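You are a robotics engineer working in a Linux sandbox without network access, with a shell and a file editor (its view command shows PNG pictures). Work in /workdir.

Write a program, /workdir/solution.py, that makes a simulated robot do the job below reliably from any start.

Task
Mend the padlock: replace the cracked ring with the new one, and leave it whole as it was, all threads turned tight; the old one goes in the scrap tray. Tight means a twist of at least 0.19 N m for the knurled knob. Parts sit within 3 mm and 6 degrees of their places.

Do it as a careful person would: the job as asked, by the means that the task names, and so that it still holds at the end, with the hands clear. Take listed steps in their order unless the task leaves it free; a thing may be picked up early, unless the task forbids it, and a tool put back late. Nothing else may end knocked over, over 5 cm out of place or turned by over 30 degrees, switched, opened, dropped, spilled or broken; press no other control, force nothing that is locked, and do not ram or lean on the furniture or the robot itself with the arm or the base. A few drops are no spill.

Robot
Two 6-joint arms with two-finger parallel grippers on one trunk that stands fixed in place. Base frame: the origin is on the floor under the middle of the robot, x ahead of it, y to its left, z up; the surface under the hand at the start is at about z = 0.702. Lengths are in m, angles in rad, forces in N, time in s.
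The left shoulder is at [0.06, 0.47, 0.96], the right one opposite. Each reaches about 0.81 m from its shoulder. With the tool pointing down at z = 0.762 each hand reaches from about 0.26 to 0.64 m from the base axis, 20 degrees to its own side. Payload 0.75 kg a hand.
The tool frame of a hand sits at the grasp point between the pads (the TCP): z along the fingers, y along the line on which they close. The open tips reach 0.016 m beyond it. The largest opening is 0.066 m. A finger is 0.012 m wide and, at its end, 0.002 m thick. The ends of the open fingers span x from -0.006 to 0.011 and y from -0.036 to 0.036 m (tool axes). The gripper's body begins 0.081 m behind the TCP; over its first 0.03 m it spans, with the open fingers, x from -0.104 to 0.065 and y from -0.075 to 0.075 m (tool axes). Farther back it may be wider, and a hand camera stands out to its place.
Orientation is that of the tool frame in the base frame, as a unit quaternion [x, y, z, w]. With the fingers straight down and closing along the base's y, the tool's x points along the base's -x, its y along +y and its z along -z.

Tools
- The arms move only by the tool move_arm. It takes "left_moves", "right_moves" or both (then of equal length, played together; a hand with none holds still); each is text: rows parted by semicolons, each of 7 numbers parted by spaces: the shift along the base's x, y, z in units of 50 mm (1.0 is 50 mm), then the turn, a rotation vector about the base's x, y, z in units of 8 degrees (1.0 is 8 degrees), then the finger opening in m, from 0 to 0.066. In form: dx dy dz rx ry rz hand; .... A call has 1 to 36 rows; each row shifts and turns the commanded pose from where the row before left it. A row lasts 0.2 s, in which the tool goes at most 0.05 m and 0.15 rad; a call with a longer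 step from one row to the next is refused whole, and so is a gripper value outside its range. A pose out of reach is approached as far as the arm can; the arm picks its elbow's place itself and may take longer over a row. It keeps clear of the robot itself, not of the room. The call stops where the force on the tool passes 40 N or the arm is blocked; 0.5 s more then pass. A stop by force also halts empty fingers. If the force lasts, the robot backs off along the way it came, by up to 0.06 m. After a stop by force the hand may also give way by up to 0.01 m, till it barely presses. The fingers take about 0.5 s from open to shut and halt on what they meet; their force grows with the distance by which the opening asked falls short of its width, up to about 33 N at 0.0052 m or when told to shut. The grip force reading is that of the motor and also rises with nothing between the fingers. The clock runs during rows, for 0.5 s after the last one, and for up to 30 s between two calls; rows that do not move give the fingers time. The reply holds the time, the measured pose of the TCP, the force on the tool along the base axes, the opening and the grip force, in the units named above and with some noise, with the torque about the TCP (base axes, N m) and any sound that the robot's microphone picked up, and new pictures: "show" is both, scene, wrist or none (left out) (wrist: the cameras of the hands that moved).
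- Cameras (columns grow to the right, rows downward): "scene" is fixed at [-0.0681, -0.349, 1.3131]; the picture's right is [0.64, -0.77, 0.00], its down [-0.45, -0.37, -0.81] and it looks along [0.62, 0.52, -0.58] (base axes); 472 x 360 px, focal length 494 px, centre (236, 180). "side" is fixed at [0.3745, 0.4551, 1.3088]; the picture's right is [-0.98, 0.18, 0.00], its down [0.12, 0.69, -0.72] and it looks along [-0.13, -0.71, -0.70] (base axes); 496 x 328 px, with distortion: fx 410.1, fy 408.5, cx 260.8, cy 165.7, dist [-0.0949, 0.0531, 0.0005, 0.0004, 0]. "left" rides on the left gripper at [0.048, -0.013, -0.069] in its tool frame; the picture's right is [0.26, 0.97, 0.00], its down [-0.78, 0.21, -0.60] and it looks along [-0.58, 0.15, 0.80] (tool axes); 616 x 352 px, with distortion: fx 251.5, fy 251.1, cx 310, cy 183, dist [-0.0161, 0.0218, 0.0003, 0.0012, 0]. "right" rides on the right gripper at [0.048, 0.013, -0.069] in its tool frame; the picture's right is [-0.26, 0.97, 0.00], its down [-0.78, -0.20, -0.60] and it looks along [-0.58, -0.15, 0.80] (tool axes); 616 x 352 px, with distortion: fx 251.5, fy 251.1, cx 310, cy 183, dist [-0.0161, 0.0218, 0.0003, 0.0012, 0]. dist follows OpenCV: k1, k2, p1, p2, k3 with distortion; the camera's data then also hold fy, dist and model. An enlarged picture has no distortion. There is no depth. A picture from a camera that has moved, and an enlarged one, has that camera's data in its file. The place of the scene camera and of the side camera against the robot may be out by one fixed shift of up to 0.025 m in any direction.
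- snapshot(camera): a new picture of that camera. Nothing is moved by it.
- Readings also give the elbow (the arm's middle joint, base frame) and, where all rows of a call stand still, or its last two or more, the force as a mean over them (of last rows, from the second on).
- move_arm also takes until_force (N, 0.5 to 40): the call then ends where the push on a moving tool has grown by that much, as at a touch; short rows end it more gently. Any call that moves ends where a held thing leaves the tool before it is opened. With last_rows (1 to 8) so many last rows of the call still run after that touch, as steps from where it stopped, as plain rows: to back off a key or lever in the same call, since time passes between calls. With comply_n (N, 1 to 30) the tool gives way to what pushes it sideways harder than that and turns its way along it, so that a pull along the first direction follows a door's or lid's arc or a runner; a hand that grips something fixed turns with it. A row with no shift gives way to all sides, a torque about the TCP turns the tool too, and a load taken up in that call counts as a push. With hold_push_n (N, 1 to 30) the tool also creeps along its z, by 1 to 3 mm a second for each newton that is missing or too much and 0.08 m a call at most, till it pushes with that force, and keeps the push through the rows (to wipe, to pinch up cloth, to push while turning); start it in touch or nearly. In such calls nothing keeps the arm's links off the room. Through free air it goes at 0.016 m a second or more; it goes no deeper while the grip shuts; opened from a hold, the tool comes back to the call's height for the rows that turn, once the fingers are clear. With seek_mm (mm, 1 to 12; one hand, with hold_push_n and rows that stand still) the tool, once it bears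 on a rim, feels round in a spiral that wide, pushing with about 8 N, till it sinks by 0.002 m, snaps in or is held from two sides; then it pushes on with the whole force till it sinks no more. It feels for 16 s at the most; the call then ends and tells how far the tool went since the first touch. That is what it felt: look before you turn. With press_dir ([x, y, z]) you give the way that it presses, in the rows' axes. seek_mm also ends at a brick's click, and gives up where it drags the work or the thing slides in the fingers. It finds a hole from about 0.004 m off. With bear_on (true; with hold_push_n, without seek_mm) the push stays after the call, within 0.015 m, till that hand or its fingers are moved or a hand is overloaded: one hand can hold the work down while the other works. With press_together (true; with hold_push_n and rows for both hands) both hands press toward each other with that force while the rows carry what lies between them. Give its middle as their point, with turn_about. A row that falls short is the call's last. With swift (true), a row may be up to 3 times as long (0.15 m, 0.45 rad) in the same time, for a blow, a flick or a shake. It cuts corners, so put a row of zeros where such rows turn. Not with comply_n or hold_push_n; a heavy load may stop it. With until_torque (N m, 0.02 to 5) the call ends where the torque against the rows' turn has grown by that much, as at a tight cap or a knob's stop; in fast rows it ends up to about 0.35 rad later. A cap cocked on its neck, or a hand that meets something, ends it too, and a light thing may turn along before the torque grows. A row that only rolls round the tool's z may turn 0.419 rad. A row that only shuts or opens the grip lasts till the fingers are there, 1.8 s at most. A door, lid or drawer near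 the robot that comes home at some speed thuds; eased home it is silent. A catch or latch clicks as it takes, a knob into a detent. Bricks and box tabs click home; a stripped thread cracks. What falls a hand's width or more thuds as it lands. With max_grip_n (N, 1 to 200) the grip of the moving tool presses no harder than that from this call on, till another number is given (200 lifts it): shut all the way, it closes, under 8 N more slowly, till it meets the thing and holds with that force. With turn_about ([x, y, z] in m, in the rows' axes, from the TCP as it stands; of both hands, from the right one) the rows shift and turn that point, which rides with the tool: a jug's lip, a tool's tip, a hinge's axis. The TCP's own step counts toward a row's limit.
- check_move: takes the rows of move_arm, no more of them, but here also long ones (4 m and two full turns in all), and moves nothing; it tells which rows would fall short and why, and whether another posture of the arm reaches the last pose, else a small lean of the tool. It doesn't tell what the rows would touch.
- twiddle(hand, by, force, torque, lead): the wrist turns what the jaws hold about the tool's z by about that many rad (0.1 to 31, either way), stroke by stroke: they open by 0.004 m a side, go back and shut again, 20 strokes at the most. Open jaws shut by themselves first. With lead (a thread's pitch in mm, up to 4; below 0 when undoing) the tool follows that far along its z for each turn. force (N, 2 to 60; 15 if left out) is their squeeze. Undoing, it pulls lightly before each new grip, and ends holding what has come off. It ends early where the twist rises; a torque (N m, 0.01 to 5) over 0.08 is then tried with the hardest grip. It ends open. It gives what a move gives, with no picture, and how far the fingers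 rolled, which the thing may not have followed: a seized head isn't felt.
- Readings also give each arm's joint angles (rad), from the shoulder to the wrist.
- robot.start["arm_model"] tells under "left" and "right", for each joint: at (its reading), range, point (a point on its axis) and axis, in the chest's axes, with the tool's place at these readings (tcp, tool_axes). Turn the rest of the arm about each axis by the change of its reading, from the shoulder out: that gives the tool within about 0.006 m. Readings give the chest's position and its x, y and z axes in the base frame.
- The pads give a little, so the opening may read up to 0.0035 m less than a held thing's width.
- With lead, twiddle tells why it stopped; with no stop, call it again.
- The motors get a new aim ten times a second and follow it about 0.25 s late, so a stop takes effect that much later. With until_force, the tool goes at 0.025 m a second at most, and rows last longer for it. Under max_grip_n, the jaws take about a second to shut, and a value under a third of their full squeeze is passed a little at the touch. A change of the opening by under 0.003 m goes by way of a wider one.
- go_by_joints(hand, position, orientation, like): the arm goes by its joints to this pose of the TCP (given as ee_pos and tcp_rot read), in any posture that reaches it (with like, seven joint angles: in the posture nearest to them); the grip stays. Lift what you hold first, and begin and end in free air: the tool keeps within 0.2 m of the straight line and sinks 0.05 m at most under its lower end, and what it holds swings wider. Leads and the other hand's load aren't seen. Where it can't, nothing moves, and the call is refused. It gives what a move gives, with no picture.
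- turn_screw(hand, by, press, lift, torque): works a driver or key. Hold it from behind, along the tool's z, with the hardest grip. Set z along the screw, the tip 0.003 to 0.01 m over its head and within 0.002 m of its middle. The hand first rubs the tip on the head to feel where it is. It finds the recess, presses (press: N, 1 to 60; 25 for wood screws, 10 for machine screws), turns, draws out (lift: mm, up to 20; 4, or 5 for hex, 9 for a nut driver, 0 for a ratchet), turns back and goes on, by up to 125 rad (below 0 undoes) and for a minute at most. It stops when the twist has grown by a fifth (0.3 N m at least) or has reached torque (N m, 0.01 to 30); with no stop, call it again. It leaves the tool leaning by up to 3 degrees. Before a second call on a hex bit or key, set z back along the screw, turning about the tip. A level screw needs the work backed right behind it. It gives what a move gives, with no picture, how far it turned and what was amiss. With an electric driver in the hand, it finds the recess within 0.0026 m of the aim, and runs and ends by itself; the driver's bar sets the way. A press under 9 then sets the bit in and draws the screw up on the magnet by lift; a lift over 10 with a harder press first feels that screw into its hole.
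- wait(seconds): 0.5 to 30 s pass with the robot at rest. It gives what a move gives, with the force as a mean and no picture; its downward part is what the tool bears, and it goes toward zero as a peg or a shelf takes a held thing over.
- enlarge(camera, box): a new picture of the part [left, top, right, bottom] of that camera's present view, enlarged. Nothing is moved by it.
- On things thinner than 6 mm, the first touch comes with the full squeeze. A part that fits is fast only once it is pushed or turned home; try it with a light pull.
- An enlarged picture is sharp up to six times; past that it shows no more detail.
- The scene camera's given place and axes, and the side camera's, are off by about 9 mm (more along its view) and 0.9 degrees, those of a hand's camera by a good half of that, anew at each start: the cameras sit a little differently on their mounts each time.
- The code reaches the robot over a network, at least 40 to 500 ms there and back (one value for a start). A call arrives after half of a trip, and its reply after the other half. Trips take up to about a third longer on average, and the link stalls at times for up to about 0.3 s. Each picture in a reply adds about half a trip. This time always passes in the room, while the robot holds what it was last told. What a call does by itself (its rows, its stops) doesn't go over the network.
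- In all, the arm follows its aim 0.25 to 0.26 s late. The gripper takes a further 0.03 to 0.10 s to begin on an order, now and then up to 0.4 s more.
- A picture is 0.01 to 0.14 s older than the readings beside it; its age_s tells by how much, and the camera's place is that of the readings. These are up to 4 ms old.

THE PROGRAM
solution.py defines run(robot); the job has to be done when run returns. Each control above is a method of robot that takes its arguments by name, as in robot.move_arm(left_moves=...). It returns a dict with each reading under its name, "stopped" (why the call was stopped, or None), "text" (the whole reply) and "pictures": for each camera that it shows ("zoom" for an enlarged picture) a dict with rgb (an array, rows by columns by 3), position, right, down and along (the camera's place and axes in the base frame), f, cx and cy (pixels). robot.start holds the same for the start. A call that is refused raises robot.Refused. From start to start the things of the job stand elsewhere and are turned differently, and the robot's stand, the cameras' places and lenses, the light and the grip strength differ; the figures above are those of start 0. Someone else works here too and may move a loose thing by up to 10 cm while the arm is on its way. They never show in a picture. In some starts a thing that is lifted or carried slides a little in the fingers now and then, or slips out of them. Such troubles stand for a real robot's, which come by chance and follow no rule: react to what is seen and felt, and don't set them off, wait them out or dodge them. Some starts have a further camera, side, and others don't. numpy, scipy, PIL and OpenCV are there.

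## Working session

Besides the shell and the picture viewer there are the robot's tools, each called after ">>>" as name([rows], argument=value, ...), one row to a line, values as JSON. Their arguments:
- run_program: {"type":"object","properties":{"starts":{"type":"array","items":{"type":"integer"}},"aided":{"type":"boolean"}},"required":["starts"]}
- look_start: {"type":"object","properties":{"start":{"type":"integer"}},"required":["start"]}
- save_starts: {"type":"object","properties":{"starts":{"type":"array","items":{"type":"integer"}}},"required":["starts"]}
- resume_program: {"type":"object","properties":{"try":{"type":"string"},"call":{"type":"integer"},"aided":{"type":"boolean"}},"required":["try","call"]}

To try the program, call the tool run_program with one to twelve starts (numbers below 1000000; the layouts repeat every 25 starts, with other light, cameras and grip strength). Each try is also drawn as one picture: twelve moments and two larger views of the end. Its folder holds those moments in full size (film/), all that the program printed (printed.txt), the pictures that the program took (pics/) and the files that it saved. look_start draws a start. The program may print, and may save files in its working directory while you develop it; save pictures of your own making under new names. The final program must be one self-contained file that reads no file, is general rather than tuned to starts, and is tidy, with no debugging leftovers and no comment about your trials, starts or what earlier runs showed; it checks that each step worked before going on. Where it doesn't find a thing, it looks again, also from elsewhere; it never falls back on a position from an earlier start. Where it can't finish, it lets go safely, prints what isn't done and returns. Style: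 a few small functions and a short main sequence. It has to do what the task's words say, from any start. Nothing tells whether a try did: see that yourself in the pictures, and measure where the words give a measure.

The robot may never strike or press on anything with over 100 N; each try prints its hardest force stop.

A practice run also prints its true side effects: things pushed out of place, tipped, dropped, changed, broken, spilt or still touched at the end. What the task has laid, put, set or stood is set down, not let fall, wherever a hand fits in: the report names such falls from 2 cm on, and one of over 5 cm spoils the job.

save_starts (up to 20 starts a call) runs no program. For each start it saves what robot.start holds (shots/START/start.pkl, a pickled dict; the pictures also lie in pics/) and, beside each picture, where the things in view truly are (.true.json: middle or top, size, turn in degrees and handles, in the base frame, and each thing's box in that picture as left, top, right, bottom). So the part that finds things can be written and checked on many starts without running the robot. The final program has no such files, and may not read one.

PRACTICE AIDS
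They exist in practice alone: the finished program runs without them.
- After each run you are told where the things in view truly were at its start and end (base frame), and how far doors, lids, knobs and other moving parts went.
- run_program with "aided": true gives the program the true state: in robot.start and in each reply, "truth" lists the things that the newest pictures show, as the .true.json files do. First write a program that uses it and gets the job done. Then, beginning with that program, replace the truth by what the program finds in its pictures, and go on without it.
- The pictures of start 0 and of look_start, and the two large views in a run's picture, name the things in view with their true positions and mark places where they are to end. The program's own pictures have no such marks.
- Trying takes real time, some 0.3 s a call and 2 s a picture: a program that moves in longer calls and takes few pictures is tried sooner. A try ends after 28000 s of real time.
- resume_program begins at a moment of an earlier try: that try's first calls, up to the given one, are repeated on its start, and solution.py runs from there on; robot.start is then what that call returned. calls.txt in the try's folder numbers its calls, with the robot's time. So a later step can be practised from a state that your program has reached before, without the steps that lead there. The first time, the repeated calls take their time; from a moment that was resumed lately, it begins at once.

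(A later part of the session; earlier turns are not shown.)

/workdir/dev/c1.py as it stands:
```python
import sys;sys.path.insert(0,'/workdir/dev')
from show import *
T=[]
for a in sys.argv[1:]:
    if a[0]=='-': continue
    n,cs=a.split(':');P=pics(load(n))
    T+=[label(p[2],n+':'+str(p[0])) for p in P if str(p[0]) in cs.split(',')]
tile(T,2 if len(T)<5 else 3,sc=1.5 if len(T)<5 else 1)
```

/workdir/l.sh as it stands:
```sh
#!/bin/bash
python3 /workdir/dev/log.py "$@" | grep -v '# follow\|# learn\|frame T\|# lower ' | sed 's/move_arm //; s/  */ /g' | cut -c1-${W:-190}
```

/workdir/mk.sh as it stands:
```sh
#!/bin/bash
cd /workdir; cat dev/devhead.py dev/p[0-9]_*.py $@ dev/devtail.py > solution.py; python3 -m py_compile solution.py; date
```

>>> run_program(starts=[261,227,228,229,230,232,234,235,237,239,240,258])

```text
start 261: the program ran to its end; ended at 1068 s after 697 calls; force stops 0; side effects: none; picture: runs/045_start261/film.png
truly, at the start (base frame, m): letter ring middle [0.475, 0.05, 0.73], turned -90.0 degrees; letter ring middle [0.475, 0.05, 0.742], turned -90.0 degrees; letter ring middle [0.475, 0.05, 0.754], turned -90.0 degrees; new ring middle [0.574, 0.009, 0.713], turned 26.0 degrees; end plate middle [0.494, 0.05, 0.777], turned -90.0 degrees; knurled knob middle [0.475, 0.05, 0.792], turned -90.0 degrees; cracked ring middle [0.475, 0.05, 0.766], turned -90.0 degrees; scrap top [0.466, 0.183, 0.716], turned -167.0 degrees; scrap tray middle [0.466, 0.183, 0.723], turned -167.0 degrees; padlock frame middle [0.494, 0.05, 0.751], turned -90.0 degrees; mending board middle [0.475, 0.05, 0.711], turned -90.0 degrees
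truly, at the end (base frame, m): letter ring middle [0.468, 0.056, 0.73], turned -92.0 degrees; letter ring middle [0.468, 0.056, 0.742], turned -92.0 degrees; letter ring middle [0.469, 0.056, 0.754], turned -92.0 degrees; new ring middle [0.469, 0.056, 0.766], turned -92.0 degrees; end plate middle [0.488, 0.055, 0.777], turned -93.0 degrees; knurled knob middle [0.468, 0.056, 0.792], turned 118.0 degrees; cracked ring middle [0.463, 0.188, 0.722], turned 37.0 degrees; scrap top [0.463, 0.188, 0.716], turned -169.0 degrees; scrap tray middle [0.463, 0.188, 0.723], turned -169.0 degrees
Trouble: the new ring is not where it should be
Trouble: DROPPED new ring at [ 13. -40.  83.]
Trouble: something is in the way of the hand
Trouble: something is in the way of the hand
Trouble: something is in the way of the hand
Trouble: DROPPED new ring at [-51.  25.  60.]
The padlock is mended.

start 227: the program ran to its end; ended at 1025 s after 555 calls; force stops 0; side effects: none; picture: runs/045_start227/film.png
truly, at the start (base frame, m): letter ring middle [0.425, 0.15, 0.73], turned -90.0 degrees; letter ring middle [0.425, 0.15, 0.742], turned -90.0 degrees; letter ring middle [0.425, 0.15, 0.754], turned -90.0 degrees; new ring middle [0.419, 0.221, 0.718], turned -9.0 degrees; end plate middle [0.444, 0.15, 0.777], turned -90.0 degrees; knurled knob middle [0.425, 0.15, 0.792], turned -90.0 degrees; cracked ring middle [0.425, 0.15, 0.766], turned -90.0 degrees; scrap top [0.341, 0.132, 0.716], turned -176.0 degrees; scrap tray middle [0.341, 0.132, 0.723], turned -176.0 degrees; padlock frame middle [0.444, 0.15, 0.751], turned -90.0 degrees; mending board middle [0.425, 0.15, 0.711], turned -90.0 degrees
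truly, at the end (base frame, m): letter ring middle [0.424, 0.15, 0.73], turned -92.0 degrees; letter ring middle [0.424, 0.15, 0.742], turned -92.0 degrees; letter ring middle [0.424, 0.15, 0.754], turned -92.0 degrees; new ring middle [0.424, 0.15, 0.766], turned -92.0 degrees; end plate middle [0.442, 0.15, 0.777], turned -91.0 degrees; knurled knob middle [0.424, 0.151, 0.792], turned 34.0 degrees; cracked ring middle [0.34, 0.132, 0.722], turned -84.0 degrees; scrap top [0.34, 0.132, 0.716], turned -176.0 degrees; padlock frame middle [0.443, 0.15, 0.751], turned -91.0 degrees; scrap tray middle [0.34, 0.132, 0.723], turned -176.0 degrees; mending board middle [0.424, 0.15, 0.711], turned -90.0 degrees
Trouble: DROPPED knob at [ 13. -82.  50.]
Trouble: DROPPED knob at [  7. -31. 107.]
Trouble: the knob is not where it should be
The padlock is mended.

start 228: the program ran to its end; ended at 969 s after 615 calls; force stops 0; side effects: none; picture: runs/045_start228/film.png
truly, at the start (base frame, m): letter ring middle [0.425, 0.1, 0.73], turned -90.0 degrees; letter ring middle [0.425, 0.1, 0.742], turned -90.0 degrees; letter ring middle [0.425, 0.1, 0.754], turned -90.0 degrees; new ring middle [0.494, 0.215, 0.718], turned 10.0 degrees; end plate middle [0.444, 0.1, 0.777], turned -90.0 degrees; knurled knob middle [0.425, 0.1, 0.792], turned -90.0 degrees; cracked ring middle [0.425, 0.1, 0.766], turned -90.0 degrees; scrap top [0.425, -0.015, 0.716], turned -90.0 degrees; padlock frame middle [0.444, 0.1, 0.751], turned -90.0 degrees; mending board middle [0.425, 0.1, 0.711], turned -90.0 degrees; scrap tray middle [0.425, -0.015, 0.723], turned -90.0 degrees; thin screwdriver middle [0.777, 0.17, 0.949], turned 70.0 degrees
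truly, at the end (base frame, m): letter ring middle [0.425, 0.101, 0.73], turned -91.0 degrees; letter ring middle [0.425, 0.101, 0.742], turned -91.0 degrees; letter ring middle [0.425, 0.101, 0.754], turned -91.0 degrees; new ring middle [0.425, 0.101, 0.766], turned -91.0 degrees; end plate middle [0.443, 0.1, 0.777], turned -92.0 degrees; knurled knob middle [0.424, 0.101, 0.792], turned 61.0 degrees; cracked ring middle [0.424, -0.012, 0.722], turned -77.0 degrees; scrap top [0.425, -0.013, 0.716], turned -90.0 degrees
Trouble: DROPPED knob at [ -1.  -0. 120.]
Trouble: DROPPED cracked ring at [  4. -39.  90.]
Trouble: DROPPED new ring at [  5.   4. 110.]
The padlock is mended.

start 229: the program ran to its end; ended at 620 s after 403 calls; force stops 0; side effects: none; picture: runs/045_start229/film.png
truly, at the start (base frame, m): letter ring middle [0.475, 0.1, 0.73], turned -90.0 degrees; letter ring middle [0.475, 0.1, 0.742], turned -90.0 degrees; letter ring middle [0.475, 0.1, 0.754], turned -90.0 degrees; new ring middle [0.531, 0.239, 0.718], turned 159.0 degrees; end plate middle [0.494, 0.1, 0.777], turned -90.0 degrees; knurled knob middle [0.475, 0.1, 0.792], turned -90.0 degrees; cracked ring middle [0.475, 0.1, 0.766], turned -90.0 degrees; scrap top [0.381, 0.09, 0.715], turned -53.0 degrees; scrap tray middle [0.38, 0.09, 0.722], turned -53.0 degrees; padlock frame middle [0.494, 0.1, 0.751], turned -90.0 degrees; mending board middle [0.475, 0.1, 0.711], turned -90.0 degrees; steel tray middle [0.66, 0.575, 0.716], turned -88.0 degrees
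truly, at the end (base frame, m): letter ring middle [0.474, 0.101, 0.73], turned -92.0 degrees; letter ring middle [0.474, 0.101, 0.742], turned -92.0 degrees; letter ring middle [0.474, 0.101, 0.754], turned -92.0 degrees; new ring middle [0.474, 0.101, 0.766], turned -92.0 degrees; end plate middle [0.493, 0.1, 0.777], turned -92.0 degrees; knurled knob middle [0.474, 0.101, 0.792], turned 114.0 degrees; cracked ring middle [0.38, 0.088, 0.721], turned -81.0 degrees; scrap top [0.38, 0.09, 0.714], turned -53.0 degrees
The padlock is mended.

start 230: the program ran to its end; ended at 984 s after 541 calls; force stops 0; side effects: none; picture: runs/045_start230/film.png
truly, at the start (base frame, m): letter ring middle [0.425, 0.15, 0.73], turned -90.0 degrees; letter ring middle [0.425, 0.15, 0.742], turned -90.0 degrees; letter ring middle [0.425, 0.15, 0.754], turned -90.0 degrees; new ring middle [0.385, 0.298, 0.718], turned 3.0 degrees; end plate middle [0.444, 0.15, 0.777], turned -90.0 degrees; knurled knob middle [0.425, 0.15, 0.792], turned -90.0 degrees; cracked ring middle [0.425, 0.15, 0.766], turned -90.0 degrees; scrap top [0.425, 0.035, 0.716], turned -90.0 degrees; scrap tray middle [0.425, 0.035, 0.723], turned -90.0 degrees; padlock frame middle [0.444, 0.15, 0.751], turned -90.0 degrees; mending board middle [0.425, 0.15, 0.711], turned -90.0 degrees; large screwdriver middle [0.791, 0.015, 0.955], turned 96.0 degrees
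truly, at the end (base frame, m): letter ring middle [0.422, 0.153, 0.73], turned -92.0 degrees; letter ring middle [0.422, 0.153, 0.742], turned -92.0 degrees; letter ring middle [0.422, 0.153, 0.754], turned -92.0 degrees; new ring middle [0.422, 0.153, 0.766], turned -92.0 degrees; end plate middle [0.441, 0.152, 0.777], turned -92.0 degrees; knurled knob middle [0.422, 0.153, 0.792], turned 145.0 degrees; cracked ring middle [0.422, 0.037, 0.722], turned 165.0 degrees; scrap top [0.422, 0.038, 0.716], turned -90.0 degrees; padlock frame middle [0.441, 0.153, 0.751], turned -92.0 degrees; mending board middle [0.423, 0.153, 0.711], turned -90.0 degrees
Trouble: DROPPED new ring at [-34. 148.  32.]
Trouble: the end plate is not where it should be
Trouble: DROPPED knob at [  0.  22. 109.]
The padlock is mended.

start 232: the program ran to its end; ended at 962 s after 595 calls; force stops 0; side effects: none; picture: runs/045_start232/film.png
truly, at the start (base frame, m): letter ring middle [0.425, 0.15, 0.73], turned -90.0 degrees; letter ring middle [0.425, 0.15, 0.742], turned -90.0 degrees; letter ring middle [0.425, 0.15, 0.754], turned -90.0 degrees; new ring middle [0.302, 0.099, 0.708], turned 142.0 degrees; end plate middle [0.444, 0.15, 0.777], turned -90.0 degrees; knurled knob middle [0.425, 0.15, 0.792], turned -90.0 degrees; cracked ring middle [0.425, 0.15, 0.766], turned -90.0 degrees; scrap top [0.425, 0.035, 0.716], turned -90.0 degrees; padlock frame middle [0.444, 0.15, 0.751], turned -90.0 degrees; mending board middle [0.425, 0.15, 0.711], turned -90.0 degrees; scrap tray middle [0.425, 0.035, 0.723], turned -90.0 degrees
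truly, at the end (base frame, m): letter ring middle [0.423, 0.151, 0.73], turned -91.0 degrees; letter ring middle [0.423, 0.151, 0.742], turned -91.0 degrees; letter ring middle [0.423, 0.151, 0.754], turned -91.0 degrees; new ring middle [0.423, 0.151, 0.766], turned -91.0 degrees; end plate middle [0.442, 0.15, 0.777], turned -92.0 degrees; knurled knob middle [0.423, 0.151, 0.792], turned -139.0 degrees; cracked ring middle [0.425, 0.036, 0.722], turned -121.0 degrees; scrap top [0.425, 0.035, 0.716], turned -90.0 degrees; padlock frame middle [0.442, 0.151, 0.751], turned -91.0 degrees; mending board middle [0.424, 0.151, 0.711], turned -90.0 degrees
Trouble: DROPPED knob at [-4. 64. 74.]
Trouble: the new ring does not go over the spindle
Trouble: DROPPED new ring at [42. 46. 72.]
Trouble: the new ring does not go over the spindle
Trouble: the end plate is not where it should be
The padlock is mended.

start 234: the program ran to its end; ended at 1047 s after 569 calls; force stops 0; side effects: none; picture: runs/045_start234/film.png
truly, at the start (base frame, m): letter ring middle [0.475, 0.1, 0.73], turned -90.0 degrees; letter ring middle [0.475, 0.1, 0.742], turned -90.0 degrees; letter ring middle [0.475, 0.1, 0.754], turned -90.0 degrees; new ring middle [0.521, 0.183, 0.718], turned 106.0 degrees; end plate middle [0.494, 0.1, 0.777], turned -90.0 degrees; knurled knob middle [0.475, 0.1, 0.792], turned -90.0 degrees; cracked ring middle [0.475, 0.1, 0.766], turned -90.0 degrees; scrap top [0.475, -0.015, 0.716], turned -90.0 degrees; padlock frame middle [0.494, 0.1, 0.751], turned -90.0 degrees; mending board middle [0.475, 0.1, 0.711], turned -90.0 degrees; scrap tray middle [0.475, -0.015, 0.723], turned -90.0 degrees
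truly, at the end (base frame, m): letter ring middle [0.472, 0.103, 0.73], turned -91.0 degrees; letter ring middle [0.472, 0.103, 0.742], turned -91.0 degrees; letter ring middle [0.472, 0.103, 0.754], turned -91.0 degrees; new ring middle [0.472, 0.103, 0.766], turned -91.0 degrees; end plate middle [0.49, 0.102, 0.777], turned -91.0 degrees; knurled knob middle [0.472, 0.103, 0.792], turned 73.0 degrees; cracked ring middle [0.474, -0.013, 0.722], turned -75.0 degrees; scrap top [0.472, -0.013, 0.716], turned -90.0 degrees
Trouble: DROPPED knob at [ -1.  -0. 113.]
Trouble: DROPPED end plate at [ 28. 124.  68.]
Trouble: DROPPED cracked ring at [  3. -40.  91.]
Trouble: the new ring is not where it should be
The padlock is mended.

start 235: the program ran to its end; ended at 842 s after 460 calls; force stops 0; side effects: none; picture: runs/045_start235/film.png
truly, at the start (base frame, m): letter ring middle [0.425, 0.1, 0.73], turned -90.0 degrees; letter ring middle [0.425, 0.1, 0.742], turned -90.0 degrees; letter ring middle [0.425, 0.1, 0.754], turned -90.0 degrees; new ring middle [0.361, 0.065, 0.718], turned -16.0 degrees; end plate middle [0.444, 0.1, 0.777], turned -90.0 degrees; knurled knob middle [0.425, 0.1, 0.792], turned -90.0 degrees; cracked ring middle [0.425, 0.1, 0.766], turned -90.0 degrees; scrap top [0.333, 0.249, 0.715], turned -144.0 degrees; scrap tray middle [0.332, 0.249, 0.722], turned -144.0 degrees; padlock frame middle [0.444, 0.1, 0.751], turned -90.0 degrees; mending board middle [0.425, 0.1, 0.711], turned -90.0 degrees; thin screwdriver middle [0.777, 0.17, 0.949], turned 70.0 degrees; steel tray middle [0.61, 0.575, 0.716], turned -88.0 degrees; striped rag middle [0.82, 0.22, 0.956], its own corners [[0.787, 0.402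, 0.942], [0.748, 0.094, 0.942], [0.916, 0.107, 0.942], [0.934, 0.294, 0.942]], 60% lying open; cable lock middle [0.864, 0.374, 0.951], turned -98.0 degrees
truly, at the end (base frame, m): letter ring middle [0.424, 0.101, 0.73], turned -91.0 degrees; letter ring middle [0.424, 0.101, 0.742], turned -91.0 degrees; letter ring middle [0.424, 0.101, 0.754], turned -91.0 degrees; new ring middle [0.424, 0.101, 0.766], turned -91.0 degrees; end plate middle [0.443, 0.1, 0.777], turned -91.0 degrees; knurled knob middle [0.424, 0.101, 0.792], turned 124.0 degrees; cracked ring middle [0.33, 0.25, 0.721], turned -156.0 degrees; scrap top [0.331, 0.25, 0.715], turned -144.0 degrees; scrap tray middle [0.33, 0.25, 0.722], turned -144.0 degrees
Trouble: DROPPED end plate at [ 42. 111.  68.]
Trouble: DROPPED end plate at [ 22.  -0. 116.]
Trouble: DROPPED end plate at [ 26.  -3. 127.]
The padlock is mended.

start 237: the program ran to its end; ended at 1424 s after 697 calls; force stops 0; side effects: none; picture: runs/045_start237/film.png
truly, at the start (base frame, m): letter ring middle [0.425, 0.1, 0.73], turned -90.0 degrees; letter ring middle [0.425, 0.1, 0.742], turned -90.0 degrees; letter ring middle [0.425, 0.1, 0.754], turned -90.0 degrees; new ring middle [0.374, 0.266, 0.718], turned -130.0 degrees; end plate middle [0.444, 0.1, 0.777], turned -90.0 degrees; knurled knob middle [0.425, 0.1, 0.792], turned -90.0 degrees; cracked ring middle [0.425, 0.1, 0.766], turned -90.0 degrees; scrap top [0.425, -0.015, 0.716], turned -90.0 degrees; scrap tray middle [0.425, -0.015, 0.723], turned -90.0 degrees; padlock frame middle [0.444, 0.1, 0.751], turned -90.0 degrees; mending board middle [0.425, 0.1, 0.711], turned -90.0 degrees; striped rag middle [0.82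, 0.22, 0.956], its own corners [[0.787, 0.402, 0.942], [0.748, 0.094, 0.942], [0.916, 0.107, 0.942], [0.934, 0.294, 0.942]], 60% lying open
truly, at the end (base frame, m): letter ring middle [0.421, 0.103, 0.73], turned -89.0 degrees; letter ring middle [0.421, 0.103, 0.742], turned -89.0 degrees; letter ring middle [0.421, 0.103, 0.754], turned -89.0 degrees; new ring middle [0.421, 0.103, 0.766], turned -89.0 degrees; end plate middle [0.44, 0.103, 0.777], turned -90.0 degrees; knurled knob middle [0.42, 0.103, 0.792], turned 141.0 degrees; cracked ring middle [0.424, -0.012, 0.722], turned 68.0 degrees; scrap top [0.424, -0.014, 0.716], turned -89.0 degrees
Trouble: DROPPED knob at [  0.  -2. 117.]
Trouble: the fingers did not meet the knob squarely
Trouble: DROPPED knob at [ -1.   1. 122.]
Trouble: DROPPED knob at [ -2.  16. 118.]
Trouble: stopped in row 15 (left hand): the held thing left the tool; the commanded pose is now the measured one
The padlock is mended.

start 239: the program ran to its end; ended at 804 s after 447 calls; force stops 0; side effects: none; picture: runs/045_start239/film.png
truly, at the start (base frame, m): letter ring middle [0.425, 0.15, 0.73], turned -90.0 degrees; letter ring middle [0.425, 0.15, 0.742], turned -90.0 degrees; letter ring middle [0.425, 0.15, 0.754], turned -90.0 degrees; new ring middle [0.346, 0.266, 0.718], turned 176.0 degrees; end plate middle [0.444, 0.15, 0.777], turned -90.0 degrees; knurled knob middle [0.425, 0.15, 0.792], turned -90.0 degrees; cracked ring middle [0.425, 0.15, 0.766], turned -90.0 degrees; scrap top [0.443, 0.06, 0.716], turned 13.0 degrees; scrap tray middle [0.443, 0.06, 0.723], turned 13.0 degrees; padlock frame middle [0.444, 0.15, 0.751], turned -90.0 degrees; mending board middle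 [0.425, 0.15, 0.711], turned -90.0 degrees; thin screwdriver middle [0.777, 0.22, 0.949], turned 70.0 degrees; striped rag middle [0.82, 0.27, 0.956], its own corners [[0.787, 0.452, 0.942], [0.748, 0.144, 0.942], [0.916, 0.157, 0.942], [0.934, 0.344, 0.942]], 60% lying open
truly, at the end (base frame, m): letter ring middle [0.424, 0.151, 0.73], turned -91.0 degrees; letter ring middle [0.424, 0.151, 0.742], turned -91.0 degrees; letter ring middle [0.424, 0.151, 0.754], turned -91.0 degrees; new ring middle [0.424, 0.151, 0.766], turned -91.0 degrees; end plate middle [0.443, 0.15, 0.777], turned -92.0 degrees; knurled knob middle [0.424, 0.151, 0.792], turned -100.0 degrees; cracked ring middle [0.442, 0.061, 0.722], turned -137.0 degrees; scrap top [0.442, 0.061, 0.716], turned 13.0 degrees; padlock frame middle [0.443, 0.151, 0.751], turned -91.0 degrees; mending board middle [0.424, 0.151, 0.711], turned -90.0 degrees
Trouble: DROPPED knob at [ -1.  -1. 128.]
The padlock is mended.

start 240: the program ran to its end; ended at 714 s after 475 calls; force stops 0; side effects: none; picture: runs/045_start240/film.png
truly, at the start (base frame, m): letter ring middle [0.425, 0.1, 0.73], turned -90.0 degrees; letter ring middle [0.425, 0.1, 0.742], turned -90.0 degrees; letter ring middle [0.425, 0.1, 0.754], turned -90.0 degrees; new ring middle [0.354, 0.161, 0.718], turned 143.0 degrees; end plate middle [0.444, 0.1, 0.777], turned -90.0 degrees; knurled knob middle [0.425, 0.1, 0.792], turned -90.0 degrees; cracked ring middle [0.425, 0.1, 0.766], turned -90.0 degrees; scrap top [0.425, -0.015, 0.716], turned -90.0 degrees; scrap tray middle [0.425, -0.015, 0.723], turned -90.0 degrees; padlock frame middle [0.444, 0.1, 0.751], turned -90.0 degrees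; mending board middle [0.425, 0.1, 0.711], turned -90.0 degrees; large screwdriver middle [0.791, -0.035, 0.955], turned 96.0 degrees; studded bracket middle [0.816, 0.01, 0.956], turned -87.0 degrees; short screwdriver middle [0.815, 0.096, 0.951], turned 78.0 degrees
truly, at the end (base frame, m): letter ring middle [0.425, 0.1, 0.73], turned -91.0 degrees; letter ring middle [0.425, 0.1, 0.742], turned -91.0 degrees; letter ring middle [0.425, 0.1, 0.754], turned -91.0 degrees; new ring middle [0.425, 0.101, 0.766], turned -89.0 degrees; end plate middle [0.444, 0.1, 0.777], turned -92.0 degrees; knurled knob middle [0.425, 0.1, 0.792], turned 124.0 degrees; cracked ring middle [0.426, -0.015, 0.722], turned 92.0 degrees; scrap top [0.426, -0.017, 0.716], turned -90.0 degrees
Trouble: DROPPED new ring at [-74.  58.  32.]
Trouble: DROPPED end plate at [ 35. 116.  52.]
The padlock is mended.

start 258: the program ran to its end; ended at 1662 s after 781 calls; force stops 0; side effects: pl cracked was dropped, not set down; picture: runs/045_start258/film.png
truly, at the start (base frame, m): letter ring middle [0.475, -0.05, 0.73], turned -90.0 degrees; letter ring middle [0.475, -0.05, 0.742], turned -90.0 degrees; letter ring middle [0.475, -0.05, 0.754], turned -90.0 degrees; new ring middle [0.409, 0.083, 0.718], turned 92.0 degrees; end plate middle [0.494, -0.05, 0.777], turned -90.0 degrees; knurled knob middle [0.475, -0.05, 0.792], turned -90.0 degrees; cracked ring middle [0.475, -0.05, 0.766], turned -90.0 degrees; scrap top [0.496, -0.147, 0.716], turned -54.0 degrees; scrap tray middle [0.496, -0.147, 0.723], turned -54.0 degrees; padlock frame middle [0.494, -0.05, 0.751], turned -90.0 degrees; mending board middle [0.475, -0.05, 0.711], turned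 -90.0 degrees
truly, at the end (base frame, m): letter ring middle [0.474, -0.051, 0.73], turned -85.0 degrees; letter ring middle [0.474, -0.051, 0.742], turned -84.0 degrees; letter ring middle [0.474, -0.05, 0.754], turned -88.0 degrees; new ring middle [0.475, -0.05, 0.766], turned -89.0 degrees; end plate middle [0.476, 0.009, 0.716], turned 92.0 degrees; knurled knob middle [0.425, -0.18, 0.723], turned 7.0 degrees; cracked ring middle [0.506, -0.154, 0.722], turned -40.0 degrees; scrap top [0.499, -0.159, 0.716], turned -59.0 degrees; spanner middle [0.39, 0.65, 0.706], turned -10.0 degrees
Trouble: the left hand does not see the board
Trouble: DROPPED end plate at [  3.  -5. 115.]
Trouble: DROPPED end plate at [ -9.  16. 121.]
Trouble: the scrap tray is not where it should be
Trouble: DROPPED cracked ring at [ 32. -99. 116.]
Trouble: the end plate cannot be reached
Trouble: the end plate cannot be reached
Trouble: the end plate cannot be reached
Trouble: the end plate cannot be reached
Trouble: the end plate cannot be reached
Trouble: the end plate cannot be reached
Trouble: the end plate cannot be reached
Trouble: the end plate cannot be reached
Trouble: the end plate cannot be reached
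Trouble: the end plate cannot be reached
Trouble: the end plate cannot be reached
Trouble: the end plate cannot be reached
Trouble: the end plate cannot be reached
Not done: put the end plate back, screw the knob tight, see that the cracked ring is still in the tray
```

```bash
cd /workdir; ./mk.sh >/dev/null; export OMP_NUM_THREADS=1 OPENBLAS_NUM_THREADS=1; python3 dev/log.py 045.258 0 45 | grep -E "learn|calib|match|TROUBLE" | sed 's/  */ /g' | cut -c1-130 | head -50; echo; W=150 ./l.sh 045.258 | grep -E "inspect thing=end plate|TROUBLE" | sed -n 1,22p
```

```text
4 # match thing=wood score=0.6667 T=[488.3 -53.7 712. ] yaw 0.0 tilt 0.0
10 # learn step=[-6.5 -4.4 4.4][-0.2 -0.1 0.2] share=0.9444
10 # learn step=[-2.4 -4.3 -2. ][-2.6 -1.5 -0.1] share=0.9627
13 # learn step=[-6.5 -4.4 4.4][-0.2 -0.1 0.2] share=0.9444
13 # learn step=[-2.4 -4.2 -2. ][-2.6 -1.5 -0.1] share=0.9565
16 # learn step=[-6.5 -4.4 4.4][-0.2 -0.1 0.2] share=0.9444
16 # learn step=[-2.4 -4.2 -2. ][-2.6 -1.5 -0.1] share=0.9565
16 # match thing=red score=0.5938 T=[ 19.4 -96.9 4. ] yaw -52.5 tilt 0.0
16 # match thing=blue score=0.3426 T=[0. 0. 4.] yaw 0.0 tilt 0.0
16 # learn step=[-0. 0.4 0.4][-0.2 0. -0.1] share=0.9671
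16 # learn step=[1.2 0.2 0.3][ 0.3 -0.7 0.3] share=0.9684
16 # learn step=[-0.7 -0.2 -0.1][ 0. -0.1 0.1] share=0.9623
16 # match thing=red score=0.5954 T=[ 19.4 -96.9 4. ] yaw -52.5 tilt 0.0
16 # match thing=blue score=0.3422 T=[0. 0. 4.] yaw 0.0 tilt 0.0
16 # learn step=[-1.1 -1. 0.2][ 0. -0.3 -0.1] share=0.9375
16 # learn step=[ 1.5 1.3 -0. ][-0.1 -0.3 0. ] share=0.9735
16 # learn step=[-0.2 0. 0.3][ 0.3 0.1 -0. ] share=0.9684
16 # calibrated seen=[np.True_, np.True_, np.True_]
19 # learn step=[1.1 1.4 1.1][ 0. -0.1 -0.1] share=0.9328
23 # learn step=[-0.4 -0.8 -1.5][-0.2 0. 0.1] share=0.9615
26 # learn step=[1.2 0.3 1.3][ 0.1 -0.1 -0.1] share=0.95
29 # learn step=[-0.3 -0.3 -1.3][-0.1 0. 0.2] share=0.9398
33 # learn step=[-0.7 -0.6 -0. ][ 0.1 0.2 -0.2] share=0.9695
37 # learn step=[1.8 0.7 1.9][ 0.2 -0.4 -0.2] share=0.9699
41 # learn step=[-1.1 -1.2 -2.5][-0.2 0.2 0. ] share=0.9059
44 # learn step=[0.6 0.3 0.9][-0. -0.2 0.3] share=0.9691

123 # TROUBLE why=the left hand does not see the board
385 # inspect thing=end plate step=[-0.3 -0.2 0.3][-0. -0.1 1.4] share=0.8414 T=[18.7 -0.2 65.3] yaw 1.4 tilt 0.1
392 # inspect thing=end plate step=[-0.1 -0.1 1. ][-0.4 -1.7 -0.3] share=0.8928 T=[ 18.1 0.6 107.2] yaw 1.5 tilt 1.5
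397 # TROUBLE why=DROPPED end plate at [ 3. -5. 115.]
411 # inspect thing=end plate share=0.7401 T=[ 10.6 -37.7 33.2] yaw -57.0 tilt 58.1
415 # inspect thing=end plate step=[ 0.3 -0.1 0.7][ 0. -0.1 -0.6] share=0.7281 T=[ 10.8 -37.8 34. ] yaw -57.5 tilt 58.1
421 # inspect thing=end plate step=[ 0.2 -0.3 0.4][-0.5 0.2 -0.1] share=0.7274 T=[ 10.8 -38.7 73.8] yaw -59.2 tilt 57.6
426 # TROUBLE why=DROPPED end plate at [ -9. 16. 121.]
440 # inspect thing=end plate share=0.4726 T=[ 1.7 59.1 7.4] yaw 0.5 tilt 5.8
458 # inspect thing=end plate share=0.7376 T=[ 1.2 59.9 4. ] yaw 2.4 tilt 0.0
474 # TROUBLE why=the scrap tray is not where it should be
482 # TROUBLE why=DROPPED cracked ring at [ 32. -99. 116.]
565 # TROUBLE why=the end plate cannot be reached
577 # inspect thing=end plate share=0.5912 T=[ 2.8 59.9 4. ] yaw 2.4 tilt 0.0
582 # TROUBLE why=the end plate cannot be reached
593 # inspect thing=end plate share=0.7368 T=[ 2.3 59.6 4. ] yaw 2.5 tilt 0.0
598 # TROUBLE why=the end plate cannot be reached
610 # inspect thing=end plate share=0.5813 T=[ 2.1 60.2 4. ] yaw 2.2 tilt 0.0
615 # TROUBLE why=the end plate cannot be reached
631 # inspect thing=end plate share=0.7106 T=[ 1.6 60. 4. ] yaw 1.9 tilt 0.0
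636 # TROUBLE why=the end plate cannot be reached
649 # inspect thing=end plate share=0.6901 T=[ 1.6 60.1 4. ] yaw 1.6 tilt 0.0
```

```bash
cd /workdir && sleep 15; export OMP_NUM_THREADS=1 OPENBLAS_NUM_THREADS=1; W=150 ./l.sh 045.261 | grep -v -E "settle|STEP|letters|seated" | awk '/DROPPED/{f=1} f' | head -32; echo; W=150 ./l.sh 045.232 | grep -v -E "settle|STEP|seated" | grep -B12 "does not go"
```

```text
266 # TROUBLE why=DROPPED new ring at [ 13. -40. 83.]
282 # inspect thing=new ring share=0.9046 T=[ 20.4 -44.1 13.2] yaw -42.3 tilt 157.1
286 # inspect thing=new ring step=[-1.1 -1.3 -0.6][-0.3 0.1 1.4] share=0.9102 T=[ 19.3 -45.4 12.7] yaw -41.0 tilt 157.4
286 # pick T=[ 19.3 -45.4 12.7] yaw 172.4 tilt 22.6 tool=[ 20. -50.4 26.6] yaw -139.7 tilt 149.5
289 # closed miss=[-0.2 -1.9 -0.7][-0.1 0.3 -0.5] opening=0.0338
290 # pull step=[-0.8 -0.3 10.7][-0.3 0.3 0.3] pull=2.1
291 # lifted pull=0.9
293 # inspect thing=new ring step=[0.6 0.5 0.3][1.2 1.1 0.2] share=0.8963 T=[ 15.7 -44.9 56.9] yaw 173.2 tilt 23.3
293 # held step=[ 0.7 -0. 1. ][ -12. 3.8 -125.7]
295 # set down T=[ -60. -120. 6.5] yaw 171.3 tilt 1.7 tool=[ -58.8 -118.8 21. ] yaw -135.0 tilt 170.0
300 # lowered miss=[-1.1 -1.6 -2.1][-0.6 0.6 0.1]
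304 # inspect thing=new ring step=[-0. 0.2 -0. ][ 0.1 0.2 -0.5] share=0.9299 T=[ -58.8 -118.1 6. ] yaw 170.7 tilt 0.2
313 # inspect thing=new ring step=[-0.5 -0.3 0.3][-0. 0.1 -0.6] share=0.9219 T=[ -59.3 -118.4 6.3] yaw 170.1 tilt 0.3
313 # pick T=[ -59.3 -118.4 6.3] yaw 170.1 tilt 0.3 tool=[ -61.2 -115.3 22.4] yaw 122.2 tilt 155.2
328 # TROUBLE why=something is in the way of the hand
336 # inspect thing=new ring step=[ 0.2 -0.2 0. ][ 0. -0. 0.2] share=0.9232 T=[ -59.1 -118.6 6.3] yaw 170.3 tilt 0.3
336 # pick T=[ -59.1 -118.6 6.3] yaw 170.3 tilt 0.3 tool=[ -61. -115.6 22.4] yaw 122.4 tilt 155.3
356 # TROUBLE why=something is in the way of the hand
364 # inspect thing=new ring step=[-0.1 0. -0.1][ 0.1 -0. 0.8] share=0.9198 T=[ -59.3 -118.6 6.2] yaw 171.1 tilt 0.3
364 # pick T=[ -59.3 -118.6 6.2] yaw 170.1 tilt 0.3 tool=[ -61.1 -115.6 22.3] yaw 122.2 tilt 155.3
383 # TROUBLE why=something is in the way of the hand
391 # inspect thing=new ring step=[ 0.5 -0.4 0.3][-0.1 -0. -0.8] share=0.9208 T=[ -58.8 -119. 6.5] yaw 169.3 tilt 0.2
391 # pick T=[ -58.8 -119. 6.5] yaw 170.3 tilt 0.2 tool=[ -60.7 -116. 22.6] yaw 122.3 tilt 155.2
399 # closed miss=[-0.4 0.5 -0.4][ 0.6 0.1 -0.5] opening=0.033
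400 # lifted pull=2.1
402 # inspect thing=new ring step=[ 0.4 -0.3 -0. ][-0.6 -0.7 -0.1] share=0.7684 T=[ -60.6 -116.3 36.7] yaw 170.0 tilt 0.4
402 # held step=[0.5 0.1 3.4][ 28.3 13.1 130.2]
404 # set down T=[-60. 30. 6.2] yaw 167.4 tilt 0.6 tool=[-61.8 32.8 22.7] yaw 120.0 tilt 155.0
410 # lowered miss=[-0. 0.8 -1.4][0.7 0.8 0. ]
414 # inspect thing=new ring step=[-0.3 0.5 0. ][0.1 0. 0.1] share=0.9304 T=[-60.1 29.5 6. ] yaw 167.4 tilt 0.1
418 # inspect thing=new ring step=[-0.6 0.6 0.4][-0.1 0.3 1.5] share=0.9364 T=[-60.7 30.1 6.4] yaw 169.0 tilt 0.3
418 # pick T=[-60.7 30.1 6.4] yaw 168.0 tilt 0.3 tool=[-57.6 28.3 19.4] yaw 150.0 tilt 179.7

205 # inspect thing=new ring step=[-0.2 -0.2 0.4][-0.2 1.3 0.2] share=0.793 T=[-122.6 -52.6 35.1] yaw -128.0 tilt 1.2
205 # letters score=0.8255 next=0.5473 flip=0 turn=-1 seen=0.1967
205 # held step=[ 0.4 -0.3 -0. ][ 1.4 -0.5 48.6]
209 # inspect thing=new ring step=[-0.1 0.3 -2.2][0.5 1.2 0.4] share=0.92 T=[-0.8 0.8 99. ] yaw 0.2 tilt 1.5
209 # letters score=1.009 next=0.5683 flip=0 turn=3 seen=0.1973
209 # held step=[ 0.3 -0.1 2.1][ 0.4 0.4 45.2]
221 # lowered miss=[-0.8 1.1 -4.3][-0.8 -2.1 -0.1]
224 # lowered miss=[-0.9 0.8 -4.2][-1.1 -2.6 0.1]
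227 # lowered miss=[-1. 0.7 -4.3][-1.2 -3. 0. ]
230 # lowered miss=[-1.1 0.5 -4.5][-1.2 -3.5 0.1]
233 # lowered miss=[-1.3 0.3 -4.5][-1.1 -3.9 0. ]
236 # lowered miss=[-1.5 0. -4.6][-1. -4.5 0.1]
238 # TROUBLE why=the new ring does not go over the spindle
--
305 # inspect thing=new ring step=[ 0.4 -1.1 0.6][-0.1 -1. 0.3] share=0.8741 T=[40.3 53.1 49. ] yaw -34.0 tilt 16.4
305 # letters score=0.8213 next=0.67 flip=0 turn=0 seen=0.1966
305 # held step=[-0.6 -0. -0.6][ -0.8 -0.6 -36.2]
309 # inspect thing=new ring step=[-0.2 0.1 -0. ][ 0.2 0.7 -0.3] share=0.8942 T=[ 1.1 -0.8 104.8] yaw -0.2 tilt 0.6
309 # letters score=1.027 next=0.7214 flip=0 turn=9 seen=0.2052
309 # held step=[-0.3 -0.1 -0.6][ -0.8 0.1 -44.9]
318 # lowered miss=[-0.2 0.1 -5.4][-0.1 -0.8 0.2]
320 # lowered miss=[-0.3 0.3 -5.4][ 0. -0.9 0.3]
322 # lowered miss=[-0.5 0.1 -5.5][ 0.1 -1.3 0.2]
324 # lowered miss=[-0.7 -0.4 -5.5][ 0.2 -1.5 0.2]
326 # lowered miss=[-1.1 -0.3 -5.5][ 0.8 -1.9 -0. ]
328 # lowered miss=[-1.1 -0.7 -5.6][ 1.3 -2.4 0.1]
330 # TROUBLE why=the new ring does not go over the spindle
```

```bash
cd /workdir; export OMP_NUM_THREADS=1 OPENBLAS_NUM_THREADS=1; python3 dev/log.py 045.258 108 145 | grep -E "learn|calib|match|TROUBLE" | sed 's/  */ /g' | cut -c1-130 | head -16; echo; W=170 ./l.sh 045.261 313 321 -m; python3 dev/c1.py 045.232:237,238,329,330
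```

```text
108 # learn step=[0.5 0.2 0.1][ 0.1 0. -0.1] share=0.9096
117 # learn step=[-2.5 -0. 1.3][ 0. -0.1 -0.1] share=0.9381
117 # learn step=[-16. 18.9 -9.1][0.7 2.8 1.9] share=0.6812
120 # learn step=[-2.6 -0. 1.4][ 0. -0.1 -0. ] share=0.949
120 # learn step=[-16. 18.9 -8.9][0.7 2.8 1.9] share=0.6812
123 # learn step=[-2.6 -0. 1.4][ 0. -0.1 -0. ] share=0.949
123 # learn step=[-16. 18.9 -8.9][0.7 2.8 1.9] share=0.6812
123 # learn step=[-16.1 18.9 -8.9][0.7 2.8 2. ] share=0.6967
123 # learn step=[-4.5 9.5 7.1][-1.2 -1.9 -0.9] share=0.4565
123 # learn step=[-7.1 2.2 -5.2][ 2.8 0.9 -1. ] share=0.3704
123 # learn step=[ 2.8 2.5 -2.5][ 1.6 -2. 1.3] share=0.3816
123 # learn step=[-4.4 3.4 9.3][-3.4 -1.4 -0.8] share=0.3923
123 # learn step=[ 0.9 -5.6 -5.1][ 0.1 -0.2 -2.8] share=0.4262
123 # calibrated seen=[np.False_, np.False_, np.False_]
123 # TROUBLE why=the left hand does not see the board
133 # match thing=wood score=0.6609 T=[488.3 -53.7 712. ] yaw 0.0 tilt 0.0

313 # inspect thing=new ring step=[-0.5 -0.3 0.3][-0. 0.1 -0.6] share=0.9219 T=[ -59.3 -118.4 6.3] yaw 170.1 tilt 0.3
313 # letters score=0.9965 next=0.5582 flip=0 turn=0 seen=0.3514
313 # pick T=[ -59.3 -118.4 6.3] yaw 170.1 tilt 0.3 tool=[ -61.2 -115.3 22.4] yaw 122.2 tilt 155.2
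313 # settle miss=[ -0.9 -1.5 -23.1][-0.1 -0.3 5.5]
314 572.3 l [0.4145, -0.0628, 0.7459] F [-1.9, 4.0, 1.5] M [-0.02, 0.0, -0.02] g 0.0495 0.0 j3 0.99 j6 -0.11 
314 # settle miss=[-0.1 -0. 0. ][-0.1 -0.1 0.3]
314 # settle miss=[ -0.1 -0. -14.3][-0.1 -0.1 0.3]
315 573.6 l [0.4169, -0.0642, 0.7373] F [-3.8, 6.2, 4.6] M [0.12, -0.07, 0.05] g 0.0495 0.2 j3 0.98 j6 -0.10 
315 # settle miss=[-2.6 1.4 -5.7][ 0.4 0.3 -0.3]
316 574.6 l [0.4175, -0.0654, 0.737] F [-0.4, -0.2, 6.2] M [0.17, -0.13, 0.08] g 0.0495 0.1 j3 0.98 j6 -0.11 
316 # settle miss=[-3.2 2.5 -5.4][ 0.8 0.4 -0.1]
317 575.7 l [0.4173, -0.0652, 0.7371] F [-0.7, 1.7, 4.1] M [0.02, -0.14, -0.06] g 0.0495 0.1 j3 0.96 j6 -0.11 
317 # settle miss=[-2.9 2.4 -5.5][ 0.3 0. -0. ]
318 576.7 l [0.4172, -0.0651, 0.7371] F [-0.1, 1.5, 5.3] M [0.13, -0.13, -0.04] g 0.0495 0.2 j3 0.96 j6 -0.11 
318 # settle miss=[-2.8 2.3 -5.5][ 0.2 -0.1 -0. ]
319 577.8 l [0.4173, -0.0651, 0.7372] F [-0.1, 1.7, 6.2] M [0.04, -0.19, -0.07] g 0.0498 1.1 j3 0.96 j6 -0.11 
319 # settle miss=[-2.9 2.3 -5.6][ 0.3 -0.4 -0.1]
320 578.9 l [0.4172, -0.065, 0.7372] F [-0.1, 0.3, 6.4] M [0.13, -0.08, 0.04] g 0.0498 0.0 j3 0.95 j6 -0.12 
320 # settle miss=[-2.8 2.2 -5.6][ 0.2 -0.4 0. ]
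321 580.0 l [0.4171, -0.0649, 0.7372] F [-0.6, 2.0, 7.8] M [0.18, -0.17, 0.0] g 0.0498 0.4 j3 0.95 j6 -0.13 
321 # settle miss=[-2.7 2.1 -5.6][ 0.1 -0.5 0.4]
```

View /workdir/v/a.png

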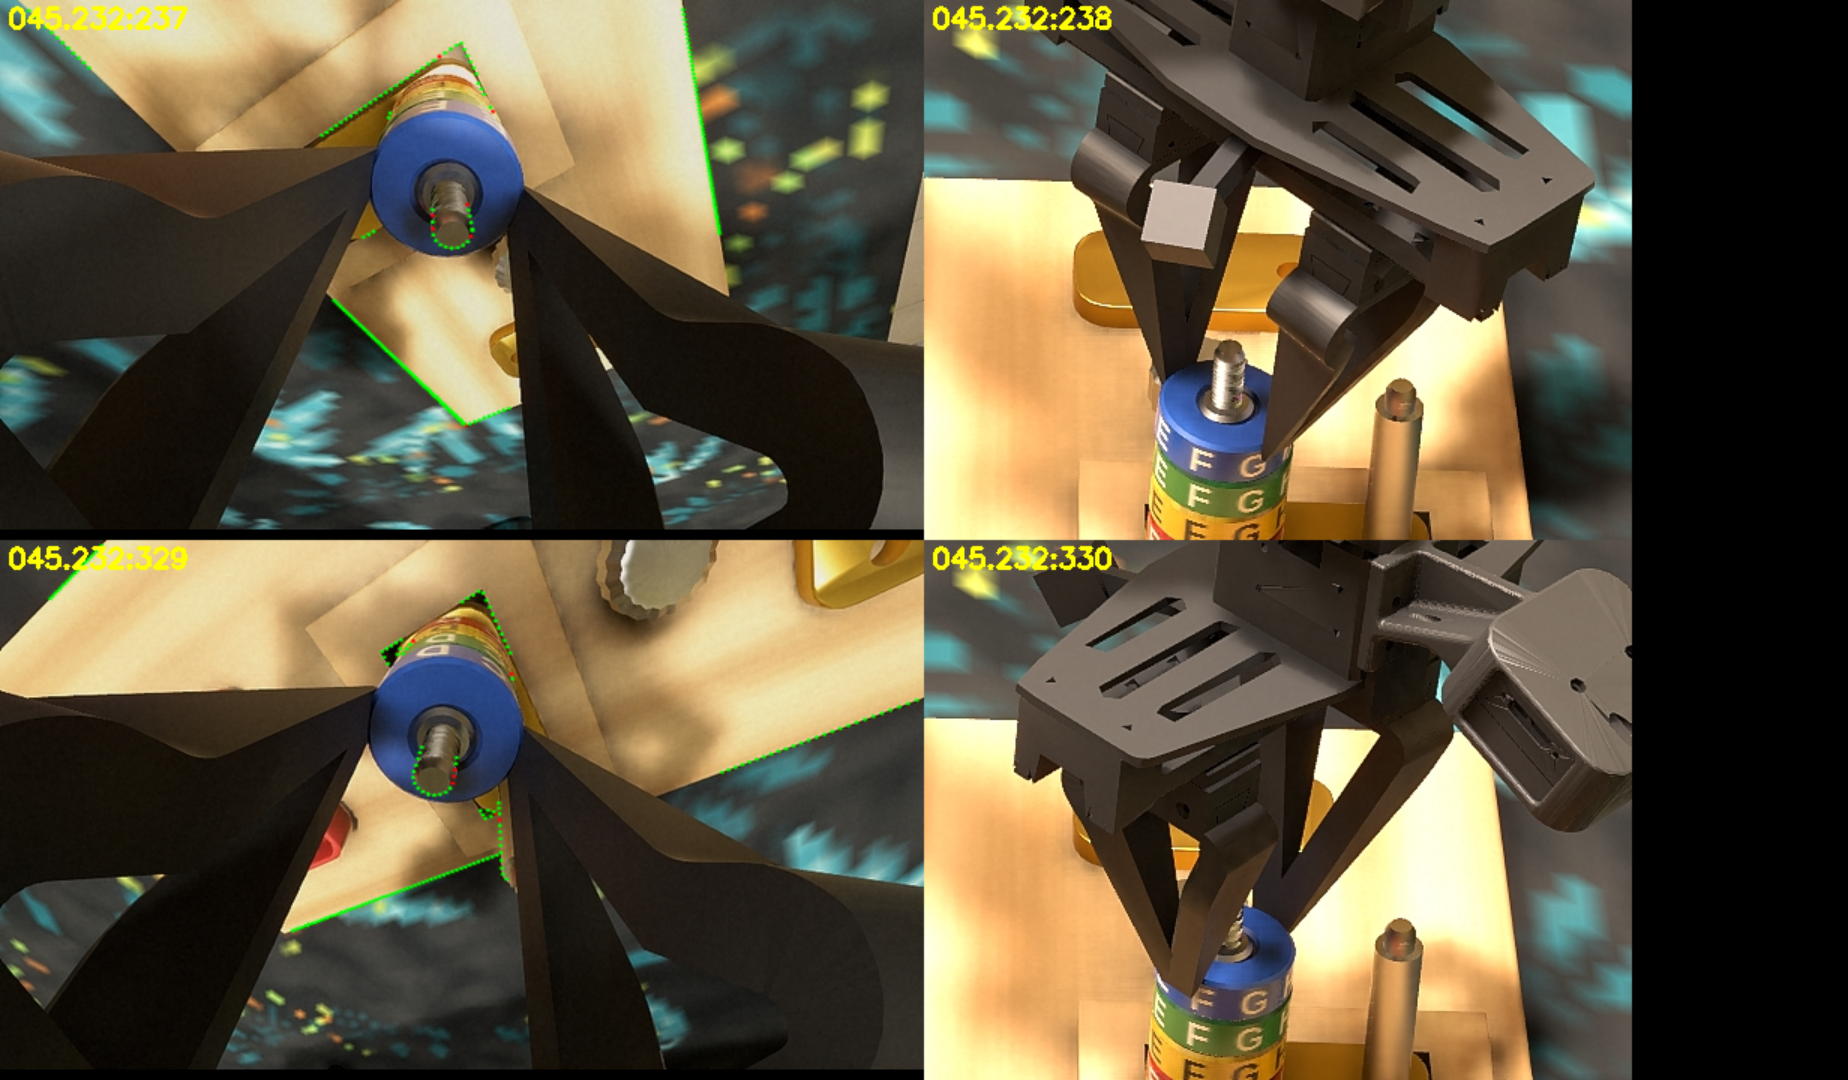

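```bash
cd /workdir && export OMP_NUM_THREADS=1 OPENBLAS_NUM_THREADS=1; W=130 ./l.sh 045.258 16 290 | grep -E "inspect|match|calib|TROUBLE" | head -40; python3 dev/c1.py 045.258:10,13,16,117,120,123
```

```text
16 # match thing=red score=0.5938 T=[ 19.4 -96.9 4. ] yaw -52.5 tilt 0.0
16 # match thing=blue score=0.3426 T=[0. 0. 4.] yaw 0.0 tilt 0.0
16 # match thing=red score=0.5954 T=[ 19.4 -96.9 4. ] yaw -52.5 tilt 0.0
16 # match thing=blue score=0.3422 T=[0. 0. 4.] yaw 0.0 tilt 0.0
16 # calibrated seen=[np.True_, np.True_, np.True_]
26 # inspect thing=scrap tray share=0.8294 T=[ 21.1 -97.8 11. ] yaw -53.6 tilt 0.0
38 # inspect thing=new ring share=0.05865 T=[-22.9 -23.5 51.4] yaw -171.9 tilt 113.3
47 # match thing=blue score=0.2549 T=[ 0. -1.6 4. ] yaw 0.0 tilt 0.0
59 # inspect thing=new ring share=0.0641 T=[-20.4 -40. 26.8] yaw -63.2 tilt 114.3
59 # match thing=blue score=0.24 T=[15.9 44.5 4. ] yaw 0.0 tilt 0.0
71 # inspect thing=new ring share=0.1456 T=[21.8 31.7 27.2] yaw -177.8 tilt 90.0
71 # match thing=blue score=0.2388 T=[41.3 -1.6 4. ] yaw 0.0 tilt 0.0
84 # inspect thing=new ring share=0.1918 T=[ 13.7 -30.1 39. ] yaw 94.9 tilt 72.6
84 # match thing=blue score=0.2209 T=[ 104.9 -138.3 4. ] yaw 0.0 tilt 0.0
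96 # inspect thing=new ring share=0.1759 T=[ 85.5 -149.9 21.7] yaw -177.0 tilt 76.7
109 # inspect thing=new ring share=0.1333 T=[40.8 5.5 83.8] yaw 28.2 tilt 124.9
123 # calibrated seen=[np.False_, np.False_, np.False_]
123 # TROUBLE why=the left hand does not see the board
133 # match thing=wood score=0.6609 T=[488.3 -53.7 712. ] yaw 0.0 tilt 0.0
145 # match thing=red score=0.5952 T=[ 19.4 -96.9 4. ] yaw -52.5 tilt 0.0
145 # match thing=blue score=0.3439 T=[0. 0. 4.] yaw 0.0 tilt 0.0
145 # match thing=red score=0.6001 T=[ 19.4 -96.9 4. ] yaw -52.5 tilt 0.0
145 # match thing=blue score=0.3439 T=[0. 0. 4.] yaw 0.0 tilt 0.0
145 # calibrated seen=[np.True_, np.True_, np.True_]
155 # inspect thing=scrap tray share=0.8579 T=[ 20.9 -97.2 11. ] yaw -53.4 tilt 0.0
167 # inspect thing=new ring share=0.05996 T=[-31.8 -20. 58.9] yaw 2.8 tilt 157.1
176 # match thing=blue score=0.2901 T=[15.9 46.1 4. ] yaw 0.0 tilt 0.0
188 # inspect thing=new ring share=0.1362 T=[ 1. 28.6 24.5] yaw -81.2 tilt 109.9
188 # match thing=blue score=0.2527 T=[ 0. -1.6 4. ] yaw 0.0 tilt 0.0
200 # inspect thing=new ring share=0.102 T=[-15.4 -30.4 24.7] yaw -32.3 tilt 85.6
200 # match thing=blue score=0.2333 T=[39.8 -3.2 4. ] yaw 0.0 tilt 0.0
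213 # inspect thing=new ring share=0.1804 T=[42.2 -3.8 27.3] yaw -60.6 tilt 132.5
213 # match thing=blue score=0.2258 T=[ 106.5 -138.3 4. ] yaw 0.0 tilt 0.0
226 # inspect thing=new ring share=0.1548 T=[ 89.5 -106.4 20.9] yaw 109.1 tilt 88.6
238 # inspect thing=new ring share=0.1402 T=[ 6.9 21.8 82.3] yaw 93.3 tilt 87.2
252 # calibrated seen=[np.True_, np.True_, np.True_]
261 # match thing=blue score=0.4432 T=[-65.2 133.6 4. ] yaw 0.0 tilt 0.0
273 # inspect thing=new ring share=0.9097 T=[-66.3 133.3 6. ] yaw -175.7 tilt 0.0
282 # inspect thing=knob step=[-0.4 -0.1 1. ][-0. -0. 0.] share=0.6757 T=[-0.4 -0.1 81. ] yaw 0.0 tilt 0.0
```

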